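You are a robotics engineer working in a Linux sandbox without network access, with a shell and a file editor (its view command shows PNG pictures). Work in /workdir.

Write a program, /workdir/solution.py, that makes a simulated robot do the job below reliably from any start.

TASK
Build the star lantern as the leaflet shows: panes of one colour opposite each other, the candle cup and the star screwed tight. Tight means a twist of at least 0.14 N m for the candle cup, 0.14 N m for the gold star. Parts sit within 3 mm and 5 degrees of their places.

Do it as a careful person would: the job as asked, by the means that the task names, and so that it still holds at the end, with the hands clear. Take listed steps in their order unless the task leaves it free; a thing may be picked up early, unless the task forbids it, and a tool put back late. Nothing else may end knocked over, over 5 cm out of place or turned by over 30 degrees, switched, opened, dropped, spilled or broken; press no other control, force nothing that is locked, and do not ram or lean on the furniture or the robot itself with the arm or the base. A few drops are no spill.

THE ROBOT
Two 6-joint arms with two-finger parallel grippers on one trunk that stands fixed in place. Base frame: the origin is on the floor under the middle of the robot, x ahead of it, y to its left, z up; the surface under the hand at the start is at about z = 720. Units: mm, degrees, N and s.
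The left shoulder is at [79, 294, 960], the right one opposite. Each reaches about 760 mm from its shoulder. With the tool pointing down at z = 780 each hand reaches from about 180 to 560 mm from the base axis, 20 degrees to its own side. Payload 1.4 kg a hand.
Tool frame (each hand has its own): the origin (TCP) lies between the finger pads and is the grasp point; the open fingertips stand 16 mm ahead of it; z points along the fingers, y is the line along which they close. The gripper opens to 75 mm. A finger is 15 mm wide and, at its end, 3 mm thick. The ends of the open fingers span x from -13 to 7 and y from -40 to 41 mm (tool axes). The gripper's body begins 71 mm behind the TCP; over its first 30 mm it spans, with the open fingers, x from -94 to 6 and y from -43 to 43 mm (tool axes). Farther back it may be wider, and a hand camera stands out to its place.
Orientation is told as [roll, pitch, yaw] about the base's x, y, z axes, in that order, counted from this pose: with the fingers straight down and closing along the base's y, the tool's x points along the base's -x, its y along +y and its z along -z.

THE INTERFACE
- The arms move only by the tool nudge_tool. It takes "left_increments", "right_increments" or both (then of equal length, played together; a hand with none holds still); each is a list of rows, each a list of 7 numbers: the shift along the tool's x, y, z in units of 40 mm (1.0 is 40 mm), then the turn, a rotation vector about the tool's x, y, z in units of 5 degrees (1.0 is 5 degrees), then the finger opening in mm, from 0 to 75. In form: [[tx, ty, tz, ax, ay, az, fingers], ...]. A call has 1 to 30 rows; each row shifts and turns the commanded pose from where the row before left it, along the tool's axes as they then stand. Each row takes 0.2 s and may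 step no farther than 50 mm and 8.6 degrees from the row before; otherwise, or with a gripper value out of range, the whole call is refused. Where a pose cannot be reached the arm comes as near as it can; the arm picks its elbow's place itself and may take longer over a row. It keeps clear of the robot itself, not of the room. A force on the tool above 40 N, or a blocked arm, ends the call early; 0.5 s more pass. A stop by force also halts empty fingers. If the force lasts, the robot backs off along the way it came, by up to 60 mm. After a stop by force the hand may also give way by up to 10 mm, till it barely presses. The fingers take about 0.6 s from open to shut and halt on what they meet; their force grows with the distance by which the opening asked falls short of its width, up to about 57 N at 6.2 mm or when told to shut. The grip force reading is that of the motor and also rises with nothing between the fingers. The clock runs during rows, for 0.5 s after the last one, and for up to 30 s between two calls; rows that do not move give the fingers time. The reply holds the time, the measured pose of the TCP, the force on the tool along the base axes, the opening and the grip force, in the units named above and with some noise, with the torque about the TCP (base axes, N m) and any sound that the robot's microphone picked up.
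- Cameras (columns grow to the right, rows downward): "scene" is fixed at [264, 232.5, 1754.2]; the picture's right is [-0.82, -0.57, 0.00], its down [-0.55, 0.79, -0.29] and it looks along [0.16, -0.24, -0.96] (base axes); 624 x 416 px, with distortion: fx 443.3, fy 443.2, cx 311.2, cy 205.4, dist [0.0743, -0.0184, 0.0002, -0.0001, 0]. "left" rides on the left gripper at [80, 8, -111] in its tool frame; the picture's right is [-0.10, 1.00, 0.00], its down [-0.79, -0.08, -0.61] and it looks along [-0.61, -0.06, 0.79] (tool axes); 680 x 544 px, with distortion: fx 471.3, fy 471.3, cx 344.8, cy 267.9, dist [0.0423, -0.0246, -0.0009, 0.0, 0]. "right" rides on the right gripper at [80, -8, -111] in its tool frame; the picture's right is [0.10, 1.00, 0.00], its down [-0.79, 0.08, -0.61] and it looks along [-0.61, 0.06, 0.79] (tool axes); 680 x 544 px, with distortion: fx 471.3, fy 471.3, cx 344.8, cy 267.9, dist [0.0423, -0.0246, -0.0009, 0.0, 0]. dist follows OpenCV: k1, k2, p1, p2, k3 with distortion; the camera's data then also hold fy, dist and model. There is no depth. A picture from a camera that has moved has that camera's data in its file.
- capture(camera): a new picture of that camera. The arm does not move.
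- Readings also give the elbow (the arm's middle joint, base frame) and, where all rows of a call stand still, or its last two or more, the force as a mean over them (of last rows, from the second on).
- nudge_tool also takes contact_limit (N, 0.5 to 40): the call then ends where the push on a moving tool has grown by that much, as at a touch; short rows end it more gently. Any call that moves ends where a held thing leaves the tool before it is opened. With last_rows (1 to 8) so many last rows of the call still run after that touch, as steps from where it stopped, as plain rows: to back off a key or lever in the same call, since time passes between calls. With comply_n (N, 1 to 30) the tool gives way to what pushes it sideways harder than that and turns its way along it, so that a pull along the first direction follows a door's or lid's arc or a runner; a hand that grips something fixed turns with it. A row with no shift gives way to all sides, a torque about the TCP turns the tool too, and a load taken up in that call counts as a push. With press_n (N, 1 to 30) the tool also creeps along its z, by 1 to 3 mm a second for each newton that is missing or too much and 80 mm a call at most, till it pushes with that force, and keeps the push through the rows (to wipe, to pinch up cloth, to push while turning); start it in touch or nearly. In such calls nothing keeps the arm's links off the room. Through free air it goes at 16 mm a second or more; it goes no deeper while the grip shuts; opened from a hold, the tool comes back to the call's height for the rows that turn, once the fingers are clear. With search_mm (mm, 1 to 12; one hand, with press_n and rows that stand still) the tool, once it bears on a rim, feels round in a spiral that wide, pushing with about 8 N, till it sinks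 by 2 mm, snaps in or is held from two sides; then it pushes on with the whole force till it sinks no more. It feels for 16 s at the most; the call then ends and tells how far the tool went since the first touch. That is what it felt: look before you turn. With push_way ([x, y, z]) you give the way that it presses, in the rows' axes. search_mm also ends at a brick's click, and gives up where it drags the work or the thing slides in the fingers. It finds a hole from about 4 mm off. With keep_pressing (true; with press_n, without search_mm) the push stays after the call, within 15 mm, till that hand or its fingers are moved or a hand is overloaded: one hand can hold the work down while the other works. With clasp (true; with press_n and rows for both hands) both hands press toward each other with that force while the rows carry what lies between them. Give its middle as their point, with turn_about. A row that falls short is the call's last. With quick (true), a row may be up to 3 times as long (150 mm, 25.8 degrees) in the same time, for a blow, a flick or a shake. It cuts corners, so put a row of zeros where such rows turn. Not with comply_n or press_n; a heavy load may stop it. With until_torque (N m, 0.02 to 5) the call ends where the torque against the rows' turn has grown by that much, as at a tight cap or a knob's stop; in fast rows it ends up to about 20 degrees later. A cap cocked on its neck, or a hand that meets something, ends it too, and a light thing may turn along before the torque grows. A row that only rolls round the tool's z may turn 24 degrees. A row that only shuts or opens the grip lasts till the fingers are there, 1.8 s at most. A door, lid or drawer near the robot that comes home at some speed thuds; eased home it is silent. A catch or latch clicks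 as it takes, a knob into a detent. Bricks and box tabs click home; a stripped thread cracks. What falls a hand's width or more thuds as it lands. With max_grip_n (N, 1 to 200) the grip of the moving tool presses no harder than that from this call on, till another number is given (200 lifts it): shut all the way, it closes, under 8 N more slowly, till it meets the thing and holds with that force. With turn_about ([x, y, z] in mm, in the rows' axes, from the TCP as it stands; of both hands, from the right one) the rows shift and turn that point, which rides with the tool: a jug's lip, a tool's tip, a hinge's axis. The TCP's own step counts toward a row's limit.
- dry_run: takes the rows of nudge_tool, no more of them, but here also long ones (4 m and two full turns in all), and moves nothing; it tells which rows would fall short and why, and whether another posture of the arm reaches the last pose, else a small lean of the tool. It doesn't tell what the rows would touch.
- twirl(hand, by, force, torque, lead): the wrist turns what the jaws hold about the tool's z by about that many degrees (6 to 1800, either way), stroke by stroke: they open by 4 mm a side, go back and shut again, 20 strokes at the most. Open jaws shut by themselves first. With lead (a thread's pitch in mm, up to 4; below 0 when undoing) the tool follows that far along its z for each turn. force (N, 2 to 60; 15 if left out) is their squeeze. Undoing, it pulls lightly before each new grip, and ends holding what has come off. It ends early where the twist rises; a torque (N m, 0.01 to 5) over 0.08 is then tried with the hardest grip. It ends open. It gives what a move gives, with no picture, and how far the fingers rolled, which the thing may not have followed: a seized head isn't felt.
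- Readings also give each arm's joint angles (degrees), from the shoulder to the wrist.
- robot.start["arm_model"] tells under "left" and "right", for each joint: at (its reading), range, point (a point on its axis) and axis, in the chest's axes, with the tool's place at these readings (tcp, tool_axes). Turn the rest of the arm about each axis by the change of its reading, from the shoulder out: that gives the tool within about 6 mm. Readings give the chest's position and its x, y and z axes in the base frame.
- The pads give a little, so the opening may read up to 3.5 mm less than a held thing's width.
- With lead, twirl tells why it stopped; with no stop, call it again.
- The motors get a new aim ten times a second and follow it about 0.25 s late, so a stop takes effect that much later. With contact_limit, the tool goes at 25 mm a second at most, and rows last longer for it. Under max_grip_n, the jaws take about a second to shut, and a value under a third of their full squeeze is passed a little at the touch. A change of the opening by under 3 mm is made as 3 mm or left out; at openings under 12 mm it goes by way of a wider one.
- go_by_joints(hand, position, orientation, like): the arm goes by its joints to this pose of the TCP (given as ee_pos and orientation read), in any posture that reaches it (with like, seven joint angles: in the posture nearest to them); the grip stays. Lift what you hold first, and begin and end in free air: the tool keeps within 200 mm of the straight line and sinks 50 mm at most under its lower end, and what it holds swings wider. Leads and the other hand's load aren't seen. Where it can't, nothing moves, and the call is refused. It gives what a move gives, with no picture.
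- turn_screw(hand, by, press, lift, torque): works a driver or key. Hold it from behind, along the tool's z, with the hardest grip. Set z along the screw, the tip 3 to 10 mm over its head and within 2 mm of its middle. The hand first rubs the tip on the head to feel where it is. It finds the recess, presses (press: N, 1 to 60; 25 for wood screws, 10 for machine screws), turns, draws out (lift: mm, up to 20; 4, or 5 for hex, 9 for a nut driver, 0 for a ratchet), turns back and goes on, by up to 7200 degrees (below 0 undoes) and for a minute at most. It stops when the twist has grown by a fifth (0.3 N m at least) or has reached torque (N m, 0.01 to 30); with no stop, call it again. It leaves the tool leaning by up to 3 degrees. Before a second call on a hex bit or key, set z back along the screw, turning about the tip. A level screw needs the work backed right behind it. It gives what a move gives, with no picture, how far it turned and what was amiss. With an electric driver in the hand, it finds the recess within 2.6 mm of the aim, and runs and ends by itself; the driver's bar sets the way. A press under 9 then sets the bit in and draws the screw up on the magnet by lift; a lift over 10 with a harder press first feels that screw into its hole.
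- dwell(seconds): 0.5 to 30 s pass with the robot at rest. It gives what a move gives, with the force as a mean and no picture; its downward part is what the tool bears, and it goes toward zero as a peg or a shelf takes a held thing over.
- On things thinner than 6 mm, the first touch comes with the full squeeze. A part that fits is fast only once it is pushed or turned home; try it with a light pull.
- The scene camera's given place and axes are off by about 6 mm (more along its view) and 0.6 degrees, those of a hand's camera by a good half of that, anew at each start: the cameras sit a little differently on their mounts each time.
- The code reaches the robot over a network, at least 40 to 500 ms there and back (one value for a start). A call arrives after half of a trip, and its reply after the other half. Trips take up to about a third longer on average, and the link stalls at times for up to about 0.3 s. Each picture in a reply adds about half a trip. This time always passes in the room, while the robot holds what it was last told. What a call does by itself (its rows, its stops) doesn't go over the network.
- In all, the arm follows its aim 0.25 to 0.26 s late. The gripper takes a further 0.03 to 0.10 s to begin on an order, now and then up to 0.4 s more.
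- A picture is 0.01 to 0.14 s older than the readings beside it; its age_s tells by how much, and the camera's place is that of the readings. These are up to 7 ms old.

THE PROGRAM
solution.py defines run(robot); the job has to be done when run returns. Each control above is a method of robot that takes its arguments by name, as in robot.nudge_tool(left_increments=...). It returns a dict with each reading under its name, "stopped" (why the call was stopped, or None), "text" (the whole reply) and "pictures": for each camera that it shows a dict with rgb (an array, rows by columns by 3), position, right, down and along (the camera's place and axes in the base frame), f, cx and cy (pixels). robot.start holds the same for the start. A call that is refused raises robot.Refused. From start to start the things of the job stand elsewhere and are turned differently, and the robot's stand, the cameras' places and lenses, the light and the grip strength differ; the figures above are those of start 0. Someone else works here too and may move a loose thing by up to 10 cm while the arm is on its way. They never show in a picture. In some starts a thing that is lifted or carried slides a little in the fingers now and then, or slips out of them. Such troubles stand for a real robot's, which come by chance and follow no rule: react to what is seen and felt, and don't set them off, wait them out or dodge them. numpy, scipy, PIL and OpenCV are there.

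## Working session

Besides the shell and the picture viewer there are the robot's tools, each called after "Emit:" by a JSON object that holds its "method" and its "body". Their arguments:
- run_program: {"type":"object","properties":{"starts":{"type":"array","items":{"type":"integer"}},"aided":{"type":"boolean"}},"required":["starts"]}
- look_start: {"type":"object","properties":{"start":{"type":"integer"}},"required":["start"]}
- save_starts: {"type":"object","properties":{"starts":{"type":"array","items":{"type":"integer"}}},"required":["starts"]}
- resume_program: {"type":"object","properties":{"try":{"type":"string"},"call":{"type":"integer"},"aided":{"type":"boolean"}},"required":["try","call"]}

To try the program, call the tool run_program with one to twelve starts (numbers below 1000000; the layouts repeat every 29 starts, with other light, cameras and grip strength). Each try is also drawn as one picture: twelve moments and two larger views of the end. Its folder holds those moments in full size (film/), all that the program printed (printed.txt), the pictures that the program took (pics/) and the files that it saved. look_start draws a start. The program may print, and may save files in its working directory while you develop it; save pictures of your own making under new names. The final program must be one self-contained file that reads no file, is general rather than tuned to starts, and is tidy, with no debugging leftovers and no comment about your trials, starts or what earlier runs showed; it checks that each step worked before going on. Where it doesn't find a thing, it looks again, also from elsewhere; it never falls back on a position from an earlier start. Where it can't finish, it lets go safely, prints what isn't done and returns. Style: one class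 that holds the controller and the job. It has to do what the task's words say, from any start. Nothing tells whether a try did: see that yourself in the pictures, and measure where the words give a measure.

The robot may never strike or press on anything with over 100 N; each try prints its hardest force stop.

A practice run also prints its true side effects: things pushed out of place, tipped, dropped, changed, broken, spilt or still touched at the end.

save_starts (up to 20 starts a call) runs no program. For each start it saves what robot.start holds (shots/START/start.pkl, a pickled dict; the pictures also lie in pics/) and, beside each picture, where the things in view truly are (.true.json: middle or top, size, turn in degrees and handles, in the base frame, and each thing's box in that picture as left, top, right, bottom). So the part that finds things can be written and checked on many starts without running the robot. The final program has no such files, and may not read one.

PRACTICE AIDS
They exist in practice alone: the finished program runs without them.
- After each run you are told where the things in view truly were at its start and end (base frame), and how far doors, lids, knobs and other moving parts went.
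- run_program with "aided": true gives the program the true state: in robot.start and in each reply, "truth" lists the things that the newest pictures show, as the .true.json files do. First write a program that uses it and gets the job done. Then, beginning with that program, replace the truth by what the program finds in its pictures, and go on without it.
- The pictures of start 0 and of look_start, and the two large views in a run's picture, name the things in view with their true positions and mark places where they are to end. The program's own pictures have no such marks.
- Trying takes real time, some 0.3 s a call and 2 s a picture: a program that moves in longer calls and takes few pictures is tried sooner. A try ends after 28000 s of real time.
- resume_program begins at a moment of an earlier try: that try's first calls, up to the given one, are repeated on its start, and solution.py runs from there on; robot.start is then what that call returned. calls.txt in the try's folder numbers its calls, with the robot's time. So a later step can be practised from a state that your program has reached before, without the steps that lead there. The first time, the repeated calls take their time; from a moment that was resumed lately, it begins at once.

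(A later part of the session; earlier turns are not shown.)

```bash
cd /workdir; cat src/a_head.py src/a_const.py src/a_parts.py
```

```text
"""Builds the star lantern with two soft arms, guided by edge models fitted to camera pictures.

Units are mm, degrees, N and s. Poses are 4x4 matrices. Every part has its origin at the middle of its foot.
"""
import itertools
from functools import partial
from types import SimpleNamespace as Record

import cv2
import numpy as np
from numpy.lib.stride_tricks import sliding_window_view
from scipy.sparse.csgraph import dijkstra
from scipy.spatial import ConvexHull
from scipy.spatial.transform import Rotation

cv2.setNumThreads(1)

X, Y, Z = np.eye(3)
DOWN = np.diag([-1.0, 1.0, -1.0])
SQUARE = np.array([(1, 1), (-1, 1), (-1, -1), (1, -1)], float)


def unit(vectors):
    return vectors / np.maximum(np.linalg.norm(vectors, axis=-1, keepdims=True), 1e-9)


def rotation(vector):
    return cv2.Rodrigues(np.radians(np.asarray(vector, float)))[0]


def pose(position=(0, 0, 0), axes=np.eye(3)):
    matrix = np.eye(4)
    matrix[:3, :3], matrix[:3, 3] = axes, position
    return matrix


def spun(angle, axis=Z):
    return pose(axes=rotation(angle * np.asarray(axis, float)))


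def inverse(matrix):
    return np.linalg.inv(matrix)


def placed(matrix, points):
    return np.asarray(points, float) @ matrix[:3, :3].T + matrix[:3, 3]


def difference(new, old):
    """The shift and the turn, in base axes, that take one pose to another."""
    relative = new[:3, :3] @ old[:3, :3].T
    return np.r_[new[:3, 3] - old[:3, 3], np.degrees(cv2.Rodrigues(relative)[0].ravel())]


def moved(matrix, change):
    change = np.r_[change, np.zeros(6 - len(change))]
    return pose(matrix[:3, 3] + change[:3], rotation(change[3:]) @ matrix[:3, :3])


def lifted(matrix, height):
    return pose(height * Z) @ matrix


def held_at(position, yaw, tilt, side=0):
    """A tool pose: fingers down, tipped forward by tilt and then swung round by yaw."""
    return pose(position, rotation(yaw * Z) @ rotation(-tilt * Y) @ rotation(side * X) @ DOWN)


def ramp(values, low, high):
    return np.clip((values - low) / (high - low), 0, 1)


def spread(shift, turn):
    return np.diag(np.r_[np.ones(3) * shift, np.ones(3) * turn] ** 2)


def rectangle(x0, x1, y0, y1, z):
    return np.array([(x1, y1, z), (x0, y1, z), (x0, y0, z), (x1, y0, z)], float)


def square(half, z, x=0, y=0):
    return rectangle(x - half, x + half, y - half, y + half, z)


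def circle(radius, z, count=20):
    angles = np.arange(count) * 2 * np.pi / count
    return np.c_[radius * np.cos(angles), radius * np.sin(angles), np.full(count, z)]


def loop(corners):
    return list(zip(corners, np.roll(corners, -1, axis=0)))


def cage(bottom, top):
    return loop(bottom) + loop(top) + list(zip(bottom, top))


def block(x0, x1, y0, y1, z0, z1):
    return np.r_[rectangle(x0, x1, y0, y1, z0), rectangle(x0, x1, y0, y1, z1)]


def pillar(half, z0, z1, x=0, y=0):
    return np.r_[square(half, z0, x, y), square(half, z1, x, y)]


def drum(radius, z0, z1):
    return np.r_[circle(radius, z0, 10), circle(radius, z1, 10)]


def faces(corners):
    """Fourteen planes (normal, distance), some perhaps repeated, that bound the convex hull of some corners."""
    planes = ConvexHull(corners).equations * [1, 1, 1, -1]
    return np.resize(planes[np.unique(planes.round(2) + 0.0, axis=0, return_index=True)[1]], (14, 4))


def filling(corners):
    """The corners of a convex solid and a coarse grid of points in it."""
    ticks = [np.linspace(low, high, int((high - low) / 15) + 2) for low, high in zip(corners.min(0), corners.max(0))]
    grid, planes = np.stack(np.meshgrid(*ticks), -1).reshape(-1, 3), faces(corners)
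    return np.r_[corners, grid[(grid @ planes[:, :3].T - planes[:, 3]).max(1) < 0.5]]


def shape(edges=(), solids=(), rods=(), **more):
    """Edges and round walls (radius, foot, top) show in pictures; convex solids hide and obstruct."""
    boxes = [block(*np.c_[solid.min(0), solid.max(0)].ravel()) for solid in solids]
    cloud = np.concatenate([filling(solid) for solid in solids]) if 'colour' in more else None
    return Record(edges=np.array(edges, float).reshape(-1, 2, 3), rods=rods, boxes=np.reshape(boxes, (-1, 8, 3)),
                  planes=np.reshape([faces(solid) for solid in solids], (-1, 14, 4)), solids=solids, cloud=cloud, **more)


def solids_of(bodies):
    """The planes and bounding corners of some bodies' solids in the base frame, widened by each body's blur."""
    planes, boxes = [], []
    for body in bodies:
        normals = body.shape.planes[..., :3] @ body.pose[:3, :3].T
        distances = body.shape.planes[..., 3] + normals @ body.pose[:3, 3] + getattr(body, 'blur', 0)
        planes.append(np.dstack([normals, distances]))
        boxes.append(placed(body.pose, body.shape.boxes))
    return np.concatenate(planes), np.concatenate(boxes)


# The arm: each joint's plane of turning and its offset from the joint before, and the tool on the last one.
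HINGES = [(0, 1), (2, 0), (2, 0), (2, 0), (1, 2), (0, 1)]
LINKS = np.array([(0, 0, 0), (20, 0, 0), (0, 0, 264), (245, 0, 60), (0, 0, -74), (0, 0, 0)], float)
FLANGE = pose((-44, 0, -166.35), DOWN)
LOWEST, HIGHEST = np.array([-140, -80, -58, -175, -86, -115]), np.array([140, 112, 82, -5, 86, 115])
FRICTION, LOAD_FRICTION = np.array([0.52, 0.05, 0.5, 0.62, 0.72, 0.8]), np.array([0, 1.5, 0.55, 0.5, 0.6, 0])
BACKLASH, THROW = np.array([0.065, 0.02, 0.02, 0.02, 0.03, 0.03]), np.array([0.25, 360, 360, 360, 360, 360])
SAG = np.array([0, 0.2, 0.15, 0.07, 0.35, 0])
STIFFNESS = np.radians([80e3, 80e3, 80e3, 12e3, 12e3, 12e3])

# How far the true arm may be from its readings: stand, joint offsets, sag under load, play under load, free play.
ARM_DOUBT = np.array([11, 8, 3, 0.2, 0.2, 0.4, 0.8, 0.8, 1.0, 2.2, 2.2, 2.2, 0, 0.5, 0.5, 0.6, 0.5, 0.2,
                      0, 0, 0, 0.3, 0.4, 0.3, 0.15, 0.1, 0.1, 0.2, 0.3, 0.35])

# A finger's outline as its own camera sees it, with y counted from the finger's inner face.
FINGER_OUTLINE = np.array([(9.3, 24.1, -56.5), (8.6, 15.8, -34.5), (8.1, 7.6, -13.7), (8, 5.1, 0.7), (7.8, 3, 13.5),
                           (7.8, 0.2, 12.5), (-2.6, 0.2, 12.7), (-13.9, 0.3, 1.1), (-24.5, 0.8, -11.4),
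                           (-41.9, 2.1, -30.7)])
# Its cross sections: z, far edge x, thickness.
FINGER_SECTIONS = np.array([(14, -3, 3), (-14, -27, 8), (-35, -48, 16), (-60, -88, 26), (-70, -88, 27)], float)


def finger_shape(sign):
    cuts = [rectangle(far, 8.5, 0, sign * thickness, z) for z, far, thickness in FINGER_SECTIONS]
    return shape(solids=[np.r_[a, b] for a, b in zip(cuts, cuts[1:])])


def finger_balls():
    """Balls (x, y, z, radius) that fill a finger."""
    balls = []
    for z in (12.5, 7, 1, -6, -14, -23, -33, -45, -58):
        far, thickness = (np.interp(-z, -FINGER_SECTIONS[:, 0], FINGER_SECTIONS[:, n]) for n in (1, 2))
        radius = thickness / 2
        count = int((8.5 - far) / (thickness + 4)) + 2
        balls += [(x, radius, z, radius) for x in np.linspace(8.5 - radius, far + radius, count)]
    return np.array(balls)


FINGERS = {sign: finger_shape(sign) for sign in (-1, 1)}
FINGER_BALLS = finger_balls()
PALM = shape(solids=[block(-94, 10, -66, 66, -101, -62)])

# Solids and balls of the links, by the frame that they ride on: shoulder, elbow, wrist pitch, tool.
LINK_SHAPES = {
    0: shape(solids=[block(-45, 45, -42, 42, -40, 310)]),
    1: shape(solids=[block(-20, 275, -32, 32, 25, 95)]),
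    2: shape(solids=[block(-32, 70, -34, 34, -40, 32), block(30, 102, -30, 30, -104, -40)]),
    4: shape(solids=[block(-94, 10, -45, 45, -101, -61), drum(30, -196, -101) + (-44, 0, 0),
                     block(-20, 100, -10, 10, -132, -118), block(72, 106, -24, 24, -140, -104)]),
}
LINK_BALLS = {
    1: np.array([(x, 0, 60, 46) for x in range(0, 241, 40)], float),
    2: np.array([(0, 0, 0, 48), (40, 0, -20, 42), (55, 0, -74, 39), (80, 0, -74, 39)], float),
    4: np.array([(x, y, -83, 20) for x in (-76, -53, -31, -9) for y in (-27, 0, 27)]
                + [(-44, 0, z, 32) for z in (-115, -140, -166)] + [(x, 0, -125, 10) for x in (0, 20, 40, 60)]
                + [(88, y, -121, 22) for y in (-6, 6)], float),
}

STAND_OFF = 45
SPARE = 16


def board_shape():
    """The board with its racks, holders and corner brackets. Its origin lies under the middle of the base."""
    racks = [block(-148, -112, 176, 404, 0, 13.7), block(-175, -65, -400.3, -209.3, 0, 19.9)]
    edges = loop(rectangle(-214.8, 124.8, -419.8, 419.8, 0))
    edges += [edge for rack in racks for edge in cage(rack[:4], rack[4:])]
    edges += [edge for radius in (12.5, 18.1) for edge in loop(circle(radius, 7) + (-159.8, -139.8, 0))]
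    solids = racks + [drum(18, 0, 7) + (-160, -140, 0), pillar(2.5, 0, 6, -80, -140), block(-215, 125, -420, 420, -9, 0)]
    for signs in SQUARE:
        corners = np.array([(66, 36), (75.7, 36), (75.7, 75.7), (36, 75.7), (36, 66)]) * signs
        top = np.c_[corners, np.full(5, 7.7)]
        edges += loop(top)[:4] + loop(top * (1, 1, 0))[:4]
        solids += [block(top[2, 0], end[0], top[2, 1], end[1], 0, 8) for end in top[::4]]
    return shape(edges, solids)


def plate_edges(hole):
    holes = [edge for corner in 50 * SQUARE for z in (0.3, 17.7) for edge in loop(square(hole, z, *corner))]
    return cage(square(64.9, 0.3), square(64.9, 17.7)) + holes


def post_shape():
    """A post with tenons at both ends and grooves in its -x and +y faces."""
    edges = cage(square(9.9, 14), square(9.9, 142)) + cage(square(5, 1), square(5, 155))
    for side in (-2.05, 2.05):
        edges += [((-9.9, side, 14), (-9.9, side, 142)), ((side, 9.9, 14), (side, 9.9, 142))]
    return shape(edges, [pillar(9.9, 14, 142), pillar(5, 0.5, 155.5)], colour='post', middle=78)


def star_shape():
    angles, radii = np.arange(10) * np.pi / 5, np.tile([22, 9.5], 5)
    rim, hubs = np.c_[radii * np.sin(angles), 0 * angles, 33 + radii * np.cos(angles)], [(0, 5, 33), (0, -5, 33)]
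    edges = loop(rim) + loop(circle(12.9, 1.2)) + loop(circle(12.9, 14.8))
    edges += [(corner, hub) for corner in rim[::2] for hub in hubs]
    points = [np.r_[rim[[n - 1, n, n + 1]], hubs] for n in range(0, 10, 2)]
    return shape(edges, [drum(13, 0.5, 15.5)] + points, [(12.9, 1.2, 14.8)], colour='brass', middle=22)


def pane_shape(seated=False):
    """A pane. Once it is seated, only its top shows well."""
    corners = block(-44, 44, -1.45, 1.45, 0, 127)
    return shape(loop(corners[4:]) if seated else cage(corners[:4], corners[4:]), [corners], colour='glass', middle=63.5)


SHAPES = {
    'board': board_shape(),
    'base': shape(plate_edges(5.5) + loop(circle(3, 27, 8)), [pillar(64.9, 0, 17.7), drum(3, 17, 27)], [(3, 18, 27)],
                  colour='wood', middle=9),
    'cup': shape(loop(circle(16, 0.2)) + loop(circle(16, 29.8)) + loop(circle(13, 29.8)), [drum(16, 0, 29.8)],
                 [(16, 0, 30)], colour='brass', middle=15),
    'candle': shape(loop(circle(11, 0)) + loop(circle(11, 68.5)), [drum(11, 0, 68.5), drum(7, 68, 72), drum(1, 72, 80)],
                    [(11, 0, 68.5)], colour='wax', middle=36),
    'post': post_shape(),
    'pane': pane_shape(),
    'seated pane': pane_shape(True),
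    'frame': shape(plate_edges(5.8) + cage(square(35.2, 0.3), square(35.2, 17.7)),
                   [placed(spun(90 * n), block(35.2, 64.9, -64.9, 64.9, 0.3, 17.7)) for n in range(4)],
                   colour='wood', middle=9),
    'roof': shape(cage(square(72.4, 12), square(14.9, 47)) + cage(square(14.9, 47), square(14.9, 69))[4:]
                  + loop(circle(3, 77.5, 8)),
                  [np.r_[square(72.4, 10), square(72.4, 12), square(14.9, 47)], pillar(14.9, 47, 69),
                   pillar(34, 0, 10), drum(3, 69, 77.5)], [(3, 69, 77.5)], colour='tin', middle=30),
    'star': star_shape(),
}

# Room to keep out of, in the board's frame: the table, the leaflet behind the board and what lies beside it.
SURROUNDINGS = shape(solids=[block(-900, 600, -1200, 1200, -200, -9), block(-20, 500, -800, -445, -9, 135),
                             np.r_[rectangle(138, 600, -330, 330, -9), rectangle(215, 600, -330, 330, 300)]])

# The racks: where a part stands in each socket, how deep that is, and the turns in which it fits.
RACKS = {'post': Record(sockets=[pose((-130, 200 + 60 * n, 0)) for n in range(4)], depth=14, turns=4),
         'pane': Record(sockets=[pose((-120, -225 - 52 * n, 0)) for n in range(4)], depth=20, turns=1)}


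def handling(kind, width, spots, yaws, tilts, turns, best_tilt, backs=(0,), lift=30, gap=5, hover=22, falls=(), **more):
    """The grips on a part (tool poses in its frame), how handy each is, and the turns that leave the part alike."""
    planes = solids_of([Record(shape=PALM, pose=np.eye(4), blur=3)] + [
        Record(shape=form, pose=pose(sign * (width / 2 + 1.5) * Y)) for sign, form in FINGERS.items()])[0]
    grips, merits = [], []
    for spot, yaw, tilt, back in itertools.product(spots, yaws, tilts, backs):
        grip = held_at(spot, yaw, tilt) @ pose(-back * Z)
        points = placed(inverse(grip), SHAPES[kind].cloud)
        if (planes[..., :3] @ points.T - planes[..., 3:]).max(1).min() > 0:
            grips.append(grip)
            merits.append(-abs(tilt - best_tilt) / 150 - 0.3 * spots.index(spot) / (len(spots) + 3) - 0.03 * back)
    return Record(width=width, grips=np.array(grips), merits=np.array(merits), turns=np.array(turns), lift=lift, gap=gap,
                  hover=hover, falls=list(falls), **more)


def all_round(count):
    return [spun(360 * n / count) for n in range(count)]


def heights(*values):
    return [(0, 0, value) for value in values]


# The lift clears a part's rack, the entry is how far above its seat a part first meets the lantern, and the
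# slack (shifts and turns in its own axes) is how far it may be off there. The part is brought to the hover and
# lined up at the gap, both counted from there. The stances are the ways in which it comes to rest: its tip,
# its roll and the height of its middle. The falls are further stances, after a drop or on the board's edge.
HANDLING = {
    'cup': handling('cup', 32, heights(21, 25), [0], range(-40, 131, 5), all_round(24), 35, weight=0.4, entry=9,
                    slack=(0.5, 0.5, 2.5, 1.2, 1.2, 30), stances=[(0, 0, 15)], falls=[(90, 0, 16)]),
    'candle': handling('candle', 22, heights(52, 58), [0], range(-40, 91, 10), all_round(24), 35, (0, 6), weight=0.25,
                       entry=16, slack=(0.8, 0.8, 2.5, 2, 2, 30), stances=[(0, 0, 36)], falls=[(90, 0, 11)]),
    'post': handling('post', 20, heights(112, 128, 95), range(0, 360, 90), range(-90, 91, 10),
                     [np.eye(4), pose(156 * Z) @ spun(180, unit(Y - X))], 35, (0, 8), weight=0.3, lift=34, entry=14,
                     slack=(0.65, 0.65, 2.5, 1.2, 1.2, 1.5), stances=[(90, 0, 10), (90, 180, 10)]),
    'pane': handling('pane', 3, [(x, 0, z) for z in (110, 102, 118) for x in (0, 15, -15)], [0], range(-90, 96, 5), all_round(2),
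                     60, weight=0.4, lift=40, entry=128, gap=19, hover=28, slack=(0.8, 0.45, 2.5, 1.2, 0.8, 0.4), stances=[]),
    'frame': handling('frame', 30, [(x, y, z) for z in (17, 20) for x in (0, 10, -10) for y in (50, -50)], [0],
                      range(-40, 61, 10), all_round(4), 30, weight=1.0, entry=14, gap=6,
                      slack=(0.65, 0.65, 2.5, 0.8, 0.8, 0.5), stances=[(0, 0, 9)]),
    'roof': handling('roof', 30, heights(62, 66), [0], range(-50, 101, 5), all_round(4), 35, weight=1.5, entry=10, gap=6,
                     slack=(0.6, 0.6, 2.5, 1, 1, 0.8), stances=[(0, 0, 30)]),
    'star': handling('star', 26, heights(12, 17, 6), (0, 60, 75, 90, 105, 120), range(-140, 151, 10), all_round(2), 80, (0, 5, 9),
                     weight=0.3, entry=9, slack=(0.5, 0.5, 2.5, 1.2, 1.2, 30), stances=[(0, 0, 22), (105, 11, 9.8)],
                     falls=[(105, -11, 9.8), (90, 10, 8), (90, -10, 8), (110, 25, 12), (110, -25, 12)]),
}

# Where each part belongs in the base's frame. Posts and panes are given by the turn about the base's middle.
SEATS = {'cup': pose(18 * Z), 'candle': pose(32 * Z), 'post': pose((50, -50, 4)), 'pane': pose((0, 50, 18)),
         'frame': pose(146 * Z), 'roof': pose(154 * Z), 'star': pose(223 * Z)}

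# The parts that are screwed on: the heights and tilts of the grips that may turn them, and the push that steadies them.
TURNING_SQUEEZE, TIGHT = 28, 0.22
THREADED = {'cup': Record(grips=[(23, 35), (23, 45), (24, 53), (23, 20)], push=2), 'star': Record(grips=[(12.5, 80), (13, 88)], push=4)}
```

```bash
cd /workdir; cat src/f_fit.py
```

```text
    # ---------------------------------------------------------------- fitting a part

    def seat_now(self, seat, supports):
        """A seat of the base's frame, shifted and turned by as much as the parts that bear it stand off their own.

        With None for its supports, the seat is a fixed one in the robot's frame.
        """
        seat = seat if supports is None else self.base.pose @ seat
        if not supports:
            return seat
        due = [square(5, seat[2, 3], *(self.base.pose @ body.seat)[:2, 3]) for body in supports]
        real = np.concatenate([placed(body.pose @ inverse(self.base.pose @ body.seat), top) for body, top in zip(supports, due)])
        due = np.concatenate(due)
        old, new = (points - points.mean(0) for points in (due, real))
        turn = np.degrees(np.arctan2(np.cross(old, new)[:, 2].sum(), (old * new).sum()))
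        return pose(real.mean(0)) @ spun(turn) @ pose(-due.mean(0)) @ seat

    def loosen(self, supports):
        """Allows for the play of the base in its brackets, and of some parts on their seats."""
        supports = supports or []
        self.base.guess = moved(self.board.pose, np.clip(difference(self.base.pose, self.board.pose), -1.2, 1.2))
        self.base.spread = spread((0.6, 0.6, 0.03), (0.03, 0.03, 0.5))
        for body in supports:
            body.guess = self.base.pose @ body.seat
            body.spread = spread(0.3, (0.5, 0.5, 1)) if body.kind == 'post' else spread((0.8, 0.8, 0.3), (0.2, 0.2, 0.8))
        return [self.base, *supports]

    def observe(self, arm, supports, before, shaken=0):
        """Measures the held part, and what it is to be fitted to, with both hands' cameras.

        An earlier measurement is taken in, if there is one. Gives the other hand's view.
        """
        part, views = arm.held, [self.look(self.other(arm)), self.look(arm)]
        part.guess, part.spread = part.pose, self.held_spread(arm)
        if before:
            part.guess = self.forward(arm, arm.joints) @ before.grasp
            part.spread = 3 * (before.doubt + shaken) + spread(0.25, 0.1)
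        expected = part.pose
        self.measure(views, part, self.loosen(supports))
        if part.score < 0.5:
            part.guess, part.spread = expected, 16 * self.held_spread(arm)
            self.measure(views, part, self.loosen(supports))
        if part.score < 0.45 or part.marks < 25:
            part.pose = expected
            raise Setback(f'the {part.kind} is not seen in the hand')
        if sum(body.hits - 0.25 * body.marks for body in self.loosen(supports)) < -15:
            raise Setback('the lantern is not as it was')
        arm.grasp = inverse(self.tool(arm)) @ part.pose
        if part.kind == 'post' and part.pose[:3, 0] @ expected[:3, 0] < 0.7:
            raise Setback('the grooves of the post face another way')
        return views[0]

    def over_mouth(self, arm, mouth, gap):
        """The tool pose from which the shoulder alone swings the held part into a mouth, and the weights of a miss there.

        A pane's swing leads between the posts' tenons first.
        """
        goal = self.reach(arm, mouth @ inverse(arm.grasp))
        if np.isnan(goal).any():
            raise Setback(f'the seat of the {arm.held.kind} is out of reach with this grip')
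        swing = self.jacobian(arm, goal, mouth[:3, 3])[:, 1]
        above, along_swing = self.tool(arm, goal + gap / swing[2] * np.eye(6)[1]), np.eye(6)
        along_swing[:2, 2] = -swing[:2] / swing[2]
        if arm.held.kind == 'pane':
            above = moved(above, (along_swing[:3, 2] @ mouth[:3, 0]) * (gap - 8) * mouth[:3, 0])
        return above, self.tolerance(arm.held) @ along_swing

    def line_up(self, arm, mouth, supports, before, gap, enough=1.4):
        """Measures the held part and corrects it in turn, till it is ready to swing in. Gives the last measurement."""
        part = arm.held
        for attempt in range(7):
            view = self.observe(arm, supports, before)
            above, weights = self.over_mouth(arm, self.seat_now(mouth, supports), gap)
            miss = np.linalg.norm(weights @ difference(above @ arm.grasp, part.pose)) - 0.3 * attempt
            if miss < enough or attempt == 6:
                return Record(grasp=inverse(self.forward(arm, arm.joints)) @ part.pose, doubt=part.doubt, view=view,
                              ready=miss < enough)
            self.aim(arm, above, (above @ arm.grasp)[:3, 3], weights, 8)

    def bring(self, arm, mouth, supports):
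        """Carries the held part over where it meets the lantern and lines it up, as seen from two sides."""
        part, way, before = arm.held, HANDLING[arm.held.kind], None
        self.travel(arm, self.reach(arm, lifted(self.seat_now(mouth, supports), way.hover) @ inverse(arm.grasp)))
        view = self.look(arm)
        part.guess, part.spread = part.pose, self.held_spread(arm)
        self.measure([view], part, self.loosen(supports))
        part.pose = part.guess
        for enough in (3, 1.4):
            if before is None or self.vagueness(part) > 0.5:
                part.spread = 3 * part.doubt
                watched = self.watch(self.other(arm), part.pose[:3, 3] + 10 * Z, [part], avoid=[before.view] if before else [])
                if not (watched or before or supports is None):
                    raise Setback(f'there is no place to watch the {part.kind} from')
            before = self.line_up(arm, mouth, supports, before, way.gap, enough)
        if part.kind == 'pane' and before.ready:
            self.swing(arm, part.pose[2, 3] - self.seat_now(mouth, supports)[2, 3] - 6)
        return before

    def wiggles(self, arm, size):
        """Turns of single joints, to and fro, that shift the held part's foot sideways by about some millimetres."""
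        part, band, turns = arm.held, self.band(arm, arm.joints), []
        effects = self.jacobian(arm, arm.joints, part.pose[:3, 3]) * np.array([1, 1, 1, 0.3, 0.3, 1.5])[:, None]
        across = unit(np.cross(Z, part.pose[:3, 0]))
        for direction in [across] if part.kind == 'pane' else [across, part.pose[:3, 0]]:
            gains = np.abs(direction @ effects[:3])
            joint = (gains / (np.linalg.norm(effects, axis=0) + 0.3) * (1, 0, 0, 1, 1, 1)).argmax()
            turn = (band[joint] + min(size / gains[joint], 2.5)) * np.eye(6)[joint]
            turns += [share * turn for share in (0.6, 0.8, 1, 1, -0.5, -0.7, -0.85, -1, -1, 0.6, 0)]
        return turns

    def swing(self, arm, depth, more=(), level=None):
        """Lowers the held part with the shoulder alone. Till it is below some level, it then goes on by more (depth, wiggle)."""
        part, shoulder = arm.held, np.eye(6)[1]
        rate = -self.jacobian(arm, arm.joints, part.pose[:3, 3])[2, 1]
        start, band = self.resting(arm, arm.joints), self.band(arm, arm.joints)[1]
        turn = 0.8 * band
        for beyond, size in ((0, 0), *more):
            turns = np.linspace(turn, band + (depth + beyond) / rate, 3 if size else 2 + int(abs(depth) / 3))
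            aims = [start + turn * shoulder for turn in turns]
            self.play(arm, aims + [aims[-1] + wiggle for wiggle in (self.wiggles(arm, size) if size else (0, 0))])
            self.check_hold(arm)
            turn = turns[-1]
            if more and part.pose[2, 3] < level:
                return

    def press(self, arm, force, point, steps=4):
        """Leans the joints' aims so that a point on the tool bears on what it touches with a force."""
        lean, band = self.lean(arm, arm.joints, force, point), self.band(arm, arm.joints)
        goal = self.resting(arm, arm.joints) + lean + np.clip(lean, -band, band)
        return self.play(arm, np.linspace(arm.aimed, goal, steps + 1)[1:])

    def swing_in(self, arm, mouth, supports, before):
        """Swings the lined up part down. Tells whether its foot has gone into its hole or grooves, or over its pegs.

        A part that goes in deep tells by the readings; with a leaning pane or a thread it takes a look. A pane is not
        wiggled, as the loose posts would only follow it.
        """
        part, level, lean = arm.held, self.seat_now(mouth, supports)[2, 3], np.arccos(min(mouth[2, 2], 1))
        depth, shallow, felt, seen = part.pose[2, 3] - level, lean > 0.05 or part.kind in THREADED, 0, 2.2
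        if part.kind == 'pane' and supports:
            dip = min((4.1 - 2.9 * np.cos(lean)) / np.tan(lean + 0.01) - 1.45 * np.sin(lean), 4)
            felt, seen = 0.8 * dip, 0.75 * dip - 0.85
            self.swing(arm, depth + 7.5)
        else:
            self.swing(arm, depth + (6 if shallow else 8), ((3, 2.5), (7, 4.5)), level - (4.5 if shallow else 6))
        if level - part.pose[2, 3] > 6 and not shallow:
            return True
        if level - part.pose[2, 3] < felt:
            return False
        try:
            self.observe(arm, supports, before, spread(0.8, 0.4))
        except Setback:
            return False
        off = (part.pose - self.seat_now(mouth, supports))[:3, 3]
        return off[2] < -seen and abs(off @ mouth[:3, 0]) < 2.5 and abs(off @ mouth[:3, 1]) < 3.5

    def enter(self, arm, mouth, supports):
        """Gets the held part's foot in. Where it is held up, it is lifted and tried again a little to one side."""
        part, way = arm.held, HANDLING[arm.held.kind]
        for sides in ((0, 0.5, -0.6), (0, -0.6, 0.8), (0, 1.3, -1.3)):
            before = self.bring(arm, mouth, supports)
            for number, side in enumerate(sides * int(before.ready)):
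                if number or part.kind == 'pane':
                    before = self.line_up(arm, mouth @ pose(side * Y), supports, before, min(way.gap, 7))
                if before.ready and self.swing_in(arm, mouth, supports, before):
                    return
                self.rise(arm, self.seat_now(mouth, supports)[2, 3] + 8)
                before.doubt = before.doubt + spread(0.4, 0.2)
            self.rise(arm, self.seat_now(mouth, supports)[2, 3] + way.hover)
        raise Setback(f'the {part.kind} does not go in')

    def rise(self, arm, level):
        self.relax(arm)
        self.slide(arm, lifted(self.tool(arm), level - arm.held.pose[2, 3]))

    def lower(self, arm, berth, supports):
        """Lowers the held part from its mouth to where it is let go. On a long way down it is set right at times."""
        part, goal = arm.held, berth @ inverse(arm.grasp)
        height, weights = part.pose[2, 3] - berth[2, 3], np.diag([1, 0.8, 0.15, 1, 1, 0.8]) @ self.in_axes(berth)
        for rise in [*np.arange(height - 18, 12, -28), 0]:
            self.slide(arm, lifted(goal, rise))
            left = part.pose[2, 3] - berth[2, 3]
            if rise == 0 or left > rise + 9:
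                break
            self.aim(arm, lifted(goal, rise), part.pose[:3, 3], weights, 3)
        if part.kind == 'pane' and (left > 9 or self.splayed(arm, supports)):
            for rise in np.linspace(left, height + 30, 5)[1:]:
                self.slide(arm, lifted(goal, rise))
            raise Setback('the pane has left its grooves')

    def splayed(self, arm, posts):
        """Whether two posts are forced apart by the pane between them."""
        views, tops = [self.look(self.other(arm), posts)], []
        for post in posts:
            upright = post.guess = post.pose
            post.spread = spread(0.3, (2.5, 2.5, 1.5))
            self.measure(views, post)
            tops.append(placed(post.pose if post.score > 0.55 else upright, 142 * Z))
            post.pose = upright
        return np.linalg.norm(tops[0] - tops[1]) > 106

    def tip_up(self, arm):
        """Opens the fingers round a pane that leans in the mouths of its grooves, and eases it upright with one of them."""
        pane, tool, arm.held, arm.bias = arm.held, lifted(self.tool(arm), -3), None, np.zeros(6)
        self.relax(arm)
        foot, outward = pane.pose[:3, 3], -unit(pane.pose[:3, 2] * (1, 1, 0))
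        lean, side = np.arccos(pane.pose[2, 2]), -np.sign(tool[:3, 1] @ outward)
        wrist = (tool @ inverse(FLANGE))[:3, 3]
        tools = np.array([pose(wrist) @ spun(yaw) @ pose(-wrist) @ tool for yaw in np.arange(-40, 40, 0.25)])
        for opening, share in ((14, 0.9), (22, 0.7), (32, 0.45), (44, 0.2), (44, 0)):
            tips = (tools @ np.array([(x, side * opening / 2, 14, 1) for x in (8.5, -3)]).T)[:, :3].transpose(0, 2, 1) - foot
            misses = np.abs((tips @ outward + tips[..., 2] * np.tan(share * lean)).max(1) + 1.5)
            arm.opening = opening
            self.slide(arm, tools[misses.argmin()], 0.3)
        self.play(arm, [arm.aimed] * 3)
        self.slide(arm, lifted(self.tool(arm), 20))

    def claim(self, arm, places):
        """Keeps the other arm out of the room that this one needs to take its part to some places and let go."""
        tools = places @ inverse(arm.grasp)
        soon = self.reach(arm, np.r_[tools, tools @ pose(-STAND_OFF * Z)])
        arm.soon = soon[self.leeway(soon) > 0]

    def fit_in(self, arm, seat, plan, supports):
        """Puts the held part on its seat and lets go."""
        part = arm.held
        self.claim(arm, self.base.pose @ seat @ np.array([plan.mouth, plan.berth]))
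        self.enter(arm, seat @ plan.mouth, supports)
        if plan.berth[2, 2] < 0.999:
            self.tip_up(arm)
        else:
            self.lower(arm, self.seat_now(seat @ plan.berth, supports), supports)
            if plan.berth[2, 3] == 0:
                self.press(arm, -4 * Z, part.pose[:3, 3])
            self.let_go(arm)
        arm.soon = []
        self.check_seat(arm, part, seat @ plan.turn, supports)

    def sits(self, part, seat, supports, views):
        """Whether some views show a part in its place, within the play of its seat, and what bears it unshaken."""
        part.pose = part.guess = lifted(self.seat_now(seat, supports), part.gap)
        part.spread = spread((1, 1, 2), (0.7, 0.7, 15 if part.kind == 'star' else 3))
        self.measure(views, part, self.loosen(supports))
        off = np.abs(difference(part.pose, part.guess))
        return (part.score > 0.45 and part.marks > 20 and off[:3].max() < 2.5 and off[3:5 + (part.kind == 'post')].max() < 4
                and all(body.score > 0.42 for body in supports if body.marks > 50))

    def check_seat(self, arm, part, seat, supports):
        """Looks whether a part that has been let go sits in its place. If so, it belongs to the lantern from now on."""
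        part.shape, part.pose = SHAPES.get('seated ' + part.kind, part.shape), self.seat_now(seat, supports)
        views, used = [self.look(each, [part]) for each in self.arms], []
        for watcher in [arm, self.other(arm)] * 2 + [None]:
            if self.sits(part, seat, supports, views):
                part.seat, part.carrier, part.firm = seat, self.base, True
                self.base.riders.append(part)
                return
            if watcher:
                part.pose, part.spread = part.guess, spread(2, 2)
                self.watch(watcher, placed(part.pose, 1.5 * part.shape.middle * Z), [part], (215, 270, 330), used, 1.5)
                views = [self.look(watcher, [part])]
                used += views
        part.shape, part.firm = SHAPES[part.kind], False
        raise Setback(f'the {part.kind} is not on its seat')
```

```bash
cd /workdir; cat src/f_steps.py src/f_screw.py src/z_run.py src/b0_init.py
```

```text
    # ---------------------------------------------------------------- the job

    def make_sure(self, parts):
        """Gives the part that is in a hand, or else those of some parts that are still spare, each of them found."""
        spare = [arm.held for arm in self.arms if arm.held] or [part for part in parts if part.seat is None]
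        for part in spare:
            if part.pose is None or not (part.firm or self.inspect(part)):
                self.locate(part)
        return [part for part in spare if self.on_lantern(part)] or spare

    def fetch(self, plan):
        """Gets the part of a plan into the hand, and sets it down again if the plan is a detour."""
        arm, part = plan.arm, plan.part
        part.pose = part.pose @ plan.taken
        if arm.held:
            arm.grasp = arm.grasp @ plan.taken
        else:
            self.take(arm, part, plan.grip)
        if plan.place is not None:
            self.set_down(arm, plan.place)

    def install(self, parts, seat, supports=()):
        """Puts one of some parts on a seat, by way of the board if it has to be gripped anew."""
        for _ in range(4):
            plan = self.plan(self.make_sure(parts), self.base.pose @ seat)
            self.fetch(plan)
            if plan.place is None:
                return self.fit_in(plan.arm, seat, plan, supports)
        raise Setback(f'no grip on the {parts[0].kind} suits its seat')

    def screw_on(self, part, supports):
        if part.seat is None:
            self.install([part], SEATS[part.kind], supports)
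        self.screw(part, supports)

    def lay_ready(self, part):
        plan = self.plan_ahead(self.make_sure([part])[0])
        if plan:
            self.fetch(plan)
        self.put_back()

    def put_pane(self, colour, turn):
        seat = spun(turn) @ SEATS['pane']
        posts = [post for post in self.posts if np.linalg.norm((post.seat - seat)[:2, 3]) < 60]
        self.install([pane for pane in self.panes if pane.colour == colour], seat, posts)

    def last_look(self):
        """Makes sure that roof and star have stayed in their places."""
        for arm in self.arms:
            self.roof.spread = self.star.spread = spread(2, 2)
            self.watch(arm, self.roof.pose[:3, 3] + 50 * Z, [self.roof, self.star], (270, 330))
        views = [self.look(arm, [self.roof, self.star]) for arm in self.arms]
        if not all(self.sits(part, part.seat, [self.frame], views) for part in (self.roof, self.star)):
            raise Setback('roof and star are not seen in their places')

    def steps(self):
        """The steps of the leaflet, each with its name."""
        posts = (('far right', 0), ('far left', 90), ('near right', -90), ('near left', 180))
        panes = (('far', 'red', -90), ('near', 'red', 90), ('left', 'green', 0), ('right', 'green', 180))
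        return [
            ('finding the parts', self.survey),
            ('the candle cup', lambda: self.install([self.cup], SEATS['cup'])),
            ('screwing the cup tight', lambda: self.screw_on(self.cup, [])),
            ('the candle', lambda: self.install([self.candle], SEATS['candle'])),
            ('laying the gold star ready', lambda: self.lay_ready(self.star)),
            *[(f'the {name} post', lambda turn=turn: self.install(self.posts, spun(turn) @ SEATS['post']))
              for name, turn in posts],
            *[(f'the {name} {colour} pane', partial(self.put_pane, colour, turn)) for name, colour, turn in panes],
            ('the top frame', lambda: self.install([self.frame], SEATS['frame'], self.posts)),
            ('the roof', lambda: self.install([self.roof], SEATS['roof'], [self.frame])),
            ('the gold star', lambda: self.install([self.star], SEATS['star'], [self.roof])),
            ('screwing the star tight', lambda: self.screw_on(self.star, [self.roof])),
            ('the last look', self.last_look),
        ]

    def attempt(self, action):
        """Runs an action. Tells whether it went without a setback."""
        try:
            action()
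            return True
        except (Setback, self.robot.Refused) as setback:
            self.report(f'Setback: {setback}')
            return False
        finally:
            for arm in self.arms:
                arm.soon = []

    @staticmethod
    def report(words):
        print(words)

    def park(self, arm):
        if np.abs(arm.joints - arm.home).max() > 3:
            self.travel(arm, arm.home)

    def go_home(self):
        """Takes the empty hands out of the way, the one that is farther from the lantern first. A full one goes if it has to."""
        arms = sorted(self.arms, key=lambda arm: -np.linalg.norm((self.tool(arm) - self.base.pose)[:2, 3]))
        for arm in arms:
            if not arm.held and not self.attempt(partial(self.park, arm)):
                self.park(self.other(arm))
                self.park(arm)

    def put_back(self):
        """Puts a part that is in a hand down on the board or into its rack."""
        for arm in self.arms:
            if arm.held:
                take, = self.ways_to_take([arm.held])
                self.fetch(self.detour([arm.held], [take], [(take.scores, take.turns)] * 2))

    def persist(self, step):
        """Repeats a step after each setback, with choices that vary more and more. Tells whether it got done.

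        After every second setback, a part that is in a hand is put back, to be gripped anew.
        """
        for number in range(10):
            self.unrest = 0.1 * number
            done = self.attempt(step)
            if self.board:
                self.attempt(self.go_home)
            if done:
                return True
            if number % 2:
                self.attempt(self.put_back)
        return False

    def give_up(self, undone):
        """Puts back what the hands hold, takes them away and says what is left to do."""
        self.persist(self.put_back)
        for arm in self.arms:
            if arm.held and not self.attempt(partial(self.set_down, arm, arm.held.origin)) and arm.held:
                self.attempt(partial(self.let_go, arm))
        if self.board:
            self.attempt(self.go_home)
        self.report('Not done: ' + ', '.join(undone) + '.')

    def build(self):
        steps = self.steps()
        for number, (_, step) in enumerate(steps):
            if not self.persist(step):
                return self.give_up([name for name, _ in steps[number:]])
        self.report('The lantern is built.')

    # ---------------------------------------------------------------- screwing

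    def way_to_turn(self, part):
        """The arm, the grip and the headings that give the longest stroke round a part."""
        yaws, ways = np.arange(180, -180, -10), []
        for arm, (number, (height, tilt)) in itertools.product(self.arms, enumerate(THREADED[part.kind].grips)):
            tools = np.array([held_at(part.pose[:3, 3] + height * Z, yaw, tilt) for yaw in yaws])
            scores = self.ease(arm, tools, HANDLING[part.kind].width, [-4], self.obstacles(arm, [part], partner=False))
            for count in range(3, 12):
                runs = sliding_window_view(scores, count).min(1)
                ways.append((runs.max() + 0.25 * count - 0.1 * number, arm, held_at(height * Z, 0, tilt),
                             yaws[runs.argmax()], yaws[runs.argmax() + count - 1]))
        score, *way = max(ways, key=lambda entry: entry[0])
        if score == -np.inf:
            raise Setback(f'no arm can turn the {part.kind}')
        return way

    def gap_under(self, arm, part, supports):
        """Measures how far a threaded part still stands above its seat. If it is not seen there, it is looked for."""
        views, seat = [self.look(each, [part]) for each in self.arms], part.seat
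        part.guess, part.spread = part.pose, spread((0.6, 0.6, 1), (0.5, 0.5, 25 if part.kind == 'star' else 0.1))
        self.measure(views, part, self.loosen(supports))
        if part.score < 0.4:
            self.base.riders, part.seat, part.carrier = [rider for rider in self.base.riders if rider is not part], None, None
            self.check_seat(arm, part, seat, supports)
            raise Setback(f'the {part.kind} is hard to see on its stud')
        part.gap = part.pose[2, 3] - self.seat_now(seat, supports)[2, 3]
        return part.gap

    def arc(self, arm, part, grip, start, end):
        """The joint path on which a grip goes round a part from one heading to another."""
        postures = self.reach(arm, np.array([pose(part.pose[:3, 3]) @ spun(yaw) @ grip for yaw in np.linspace(start, end, 24)]))
        return np.r_[[arm.joints], postures[1:][np.isfinite(postures[1:]).all(1)]]

    def stroke(self, arm, part, grip, headings, limits):
        """Grips a part and turns it from heading to heading, until the twist twice passes its limit. Gives the twists."""
        tool, twists = pose(part.pose[:3, 3]) @ spun(headings[0]) @ grip, []
        self.aim(arm, tool, tool[:3, 3], np.diag([0.5, 0.7, 0.5, 0.5, 0.5, 0.5]) @ self.in_axes(tool), 5)
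        self.fingers(arm, 0, TURNING_SQUEEZE)
        heading, over = headings[0], 0
        for goal, limit in zip(headings[1:], limits):
            goal = heading - 4 if over else goal
            self.follow(arm, self.arc(arm, part, grip, heading, goal), 0.7, False,
                        (-THREADED[part.kind].push * Z, part.pose[:3, 3]))
            heading = goal
            twists.append(self.reply[arm.name + '_wrist_torque'][2])
            self.note('chunk', heading, twists[-1], limit, difference(self.tool(arm), pose(part.pose[:3, 3]) @ spun(goal) @ grip), self.reply[arm.name + '_wrist_force'])
            over = over + 1 if twists[-1] > limit else 0
            if over == 2:
                break
        self.relax(arm)
        self.fingers(arm, HANDLING[part.kind].width + SPARE)
        self.play(arm, [arm.aimed] * 2)
        part.pose = part.pose @ spun(heading - headings[0])
        self.follow(arm, self.arc(arm, part, grip, heading, headings[0]), learn=False)
        return np.array(twists), over == 2

    def screw(self, part, supports):
        """Turns a part down its thread. Near the end it goes in short steps, until it resists with well over the twist asked.

        The first stroke tells what the arm's own friction adds to the twist that is read.
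        """
        arm, grip, first, last = self.way_to_turn(part)
        width, steps = HANDLING[part.kind].width, np.linspace(first, last, (first - last) // 13 + 2)
        arm.soon = self.arc(arm, part, grip, first, last)[1::7]
        self.come_up(arm, pose(part.pose[:3, 3]) @ spun(first) @ grip, width)
        self.watch(self.other(arm), part.pose[:3, 3], [part])
        gap = self.gap_under(arm, part, supports)
        self.fingers(arm, width + SPARE)
        limits = self.stroke(arm, part, grip, steps, np.inf + steps)[0] + TIGHT
        for number, turned in enumerate(range(first - last, 2500, first - last)):
            gap = self.gap_under(arm, part, supports) if gap < 2.4 or number % 3 == 0 else gap - 1.25 * (first - last) / 360
            self.note('gap', turned, gap)
            near = gap < 1.4 or turned + first - last > 1000
            if self.stroke(arm, part, grip, steps if near else (first, last), limits if near else [np.inf])[1] and gap < 1.2:
                self.slide(arm, self.tool(arm) @ pose(-STAND_OFF * Z))
                arm.soon = []
                return
        raise Setback(f'the {part.kind} does not get tight')

    def note(self, *words):
        pass


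def run(robot):
    LanternBuilder(robot).build()


class Setback(Exception):
    """A step has gone wrong and has to be begun again."""


class LanternBuilder:
    """Drives the robot through the steps of the leaflet."""

    def __init__(self, robot):
        self.robot = robot
        self.random = np.random.default_rng(0)
        self.arms = [self.arm_of('left', 1), self.arm_of('right', -1)]
        self.things, self.greys, self.unrest = [], {}, 0
        self.board = self.base = self.scene_pose = None
        self.read(robot.start)
        for arm in self.arms:
            self.find_mount(arm, self.view_of(robot.start['pictures'][arm.name], arm.name))

    def arm_of(self, name, side):
        points = np.array(self.robot.start['arm_model'][name]['point']) + self.robot.start['chest position']
        return Record(name=name, side=side, foot=np.r_[points[0, :2], points[1, 2]], joints=np.zeros(6), motors=np.zeros(6),
                      home=np.array([38.0 * side, -12, 14, -28, 0, 0]), opening=75, squeeze=15, held=None, grasp=None,
                      grasp_doubt=None, aimed=None, soon=[], stop=None, adrift=False,
                      errors=np.zeros(30), doubt=np.diag(ARM_DOUBT ** 2), mount=None, mount_score=-1, lens=None,
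                      wear=np.ones(6), bias=np.zeros(6), kick=np.tile([1.4, 1.15, 1.15, 1.1, 1.2, 1.15], (2, 1)))

    def add(self, kind, where=None):
        part = Record(kind=kind, shape=SHAPES[kind], colour=getattr(SHAPES[kind], 'colour', None), pose=where, guess=where,
                      spread=spread(1, 1), firm=where is not None, origin=where, seat=None, riders=[], carrier=None,
                      gap=4 * (kind in THREADED))
        self.things.append(part)
        return part
```

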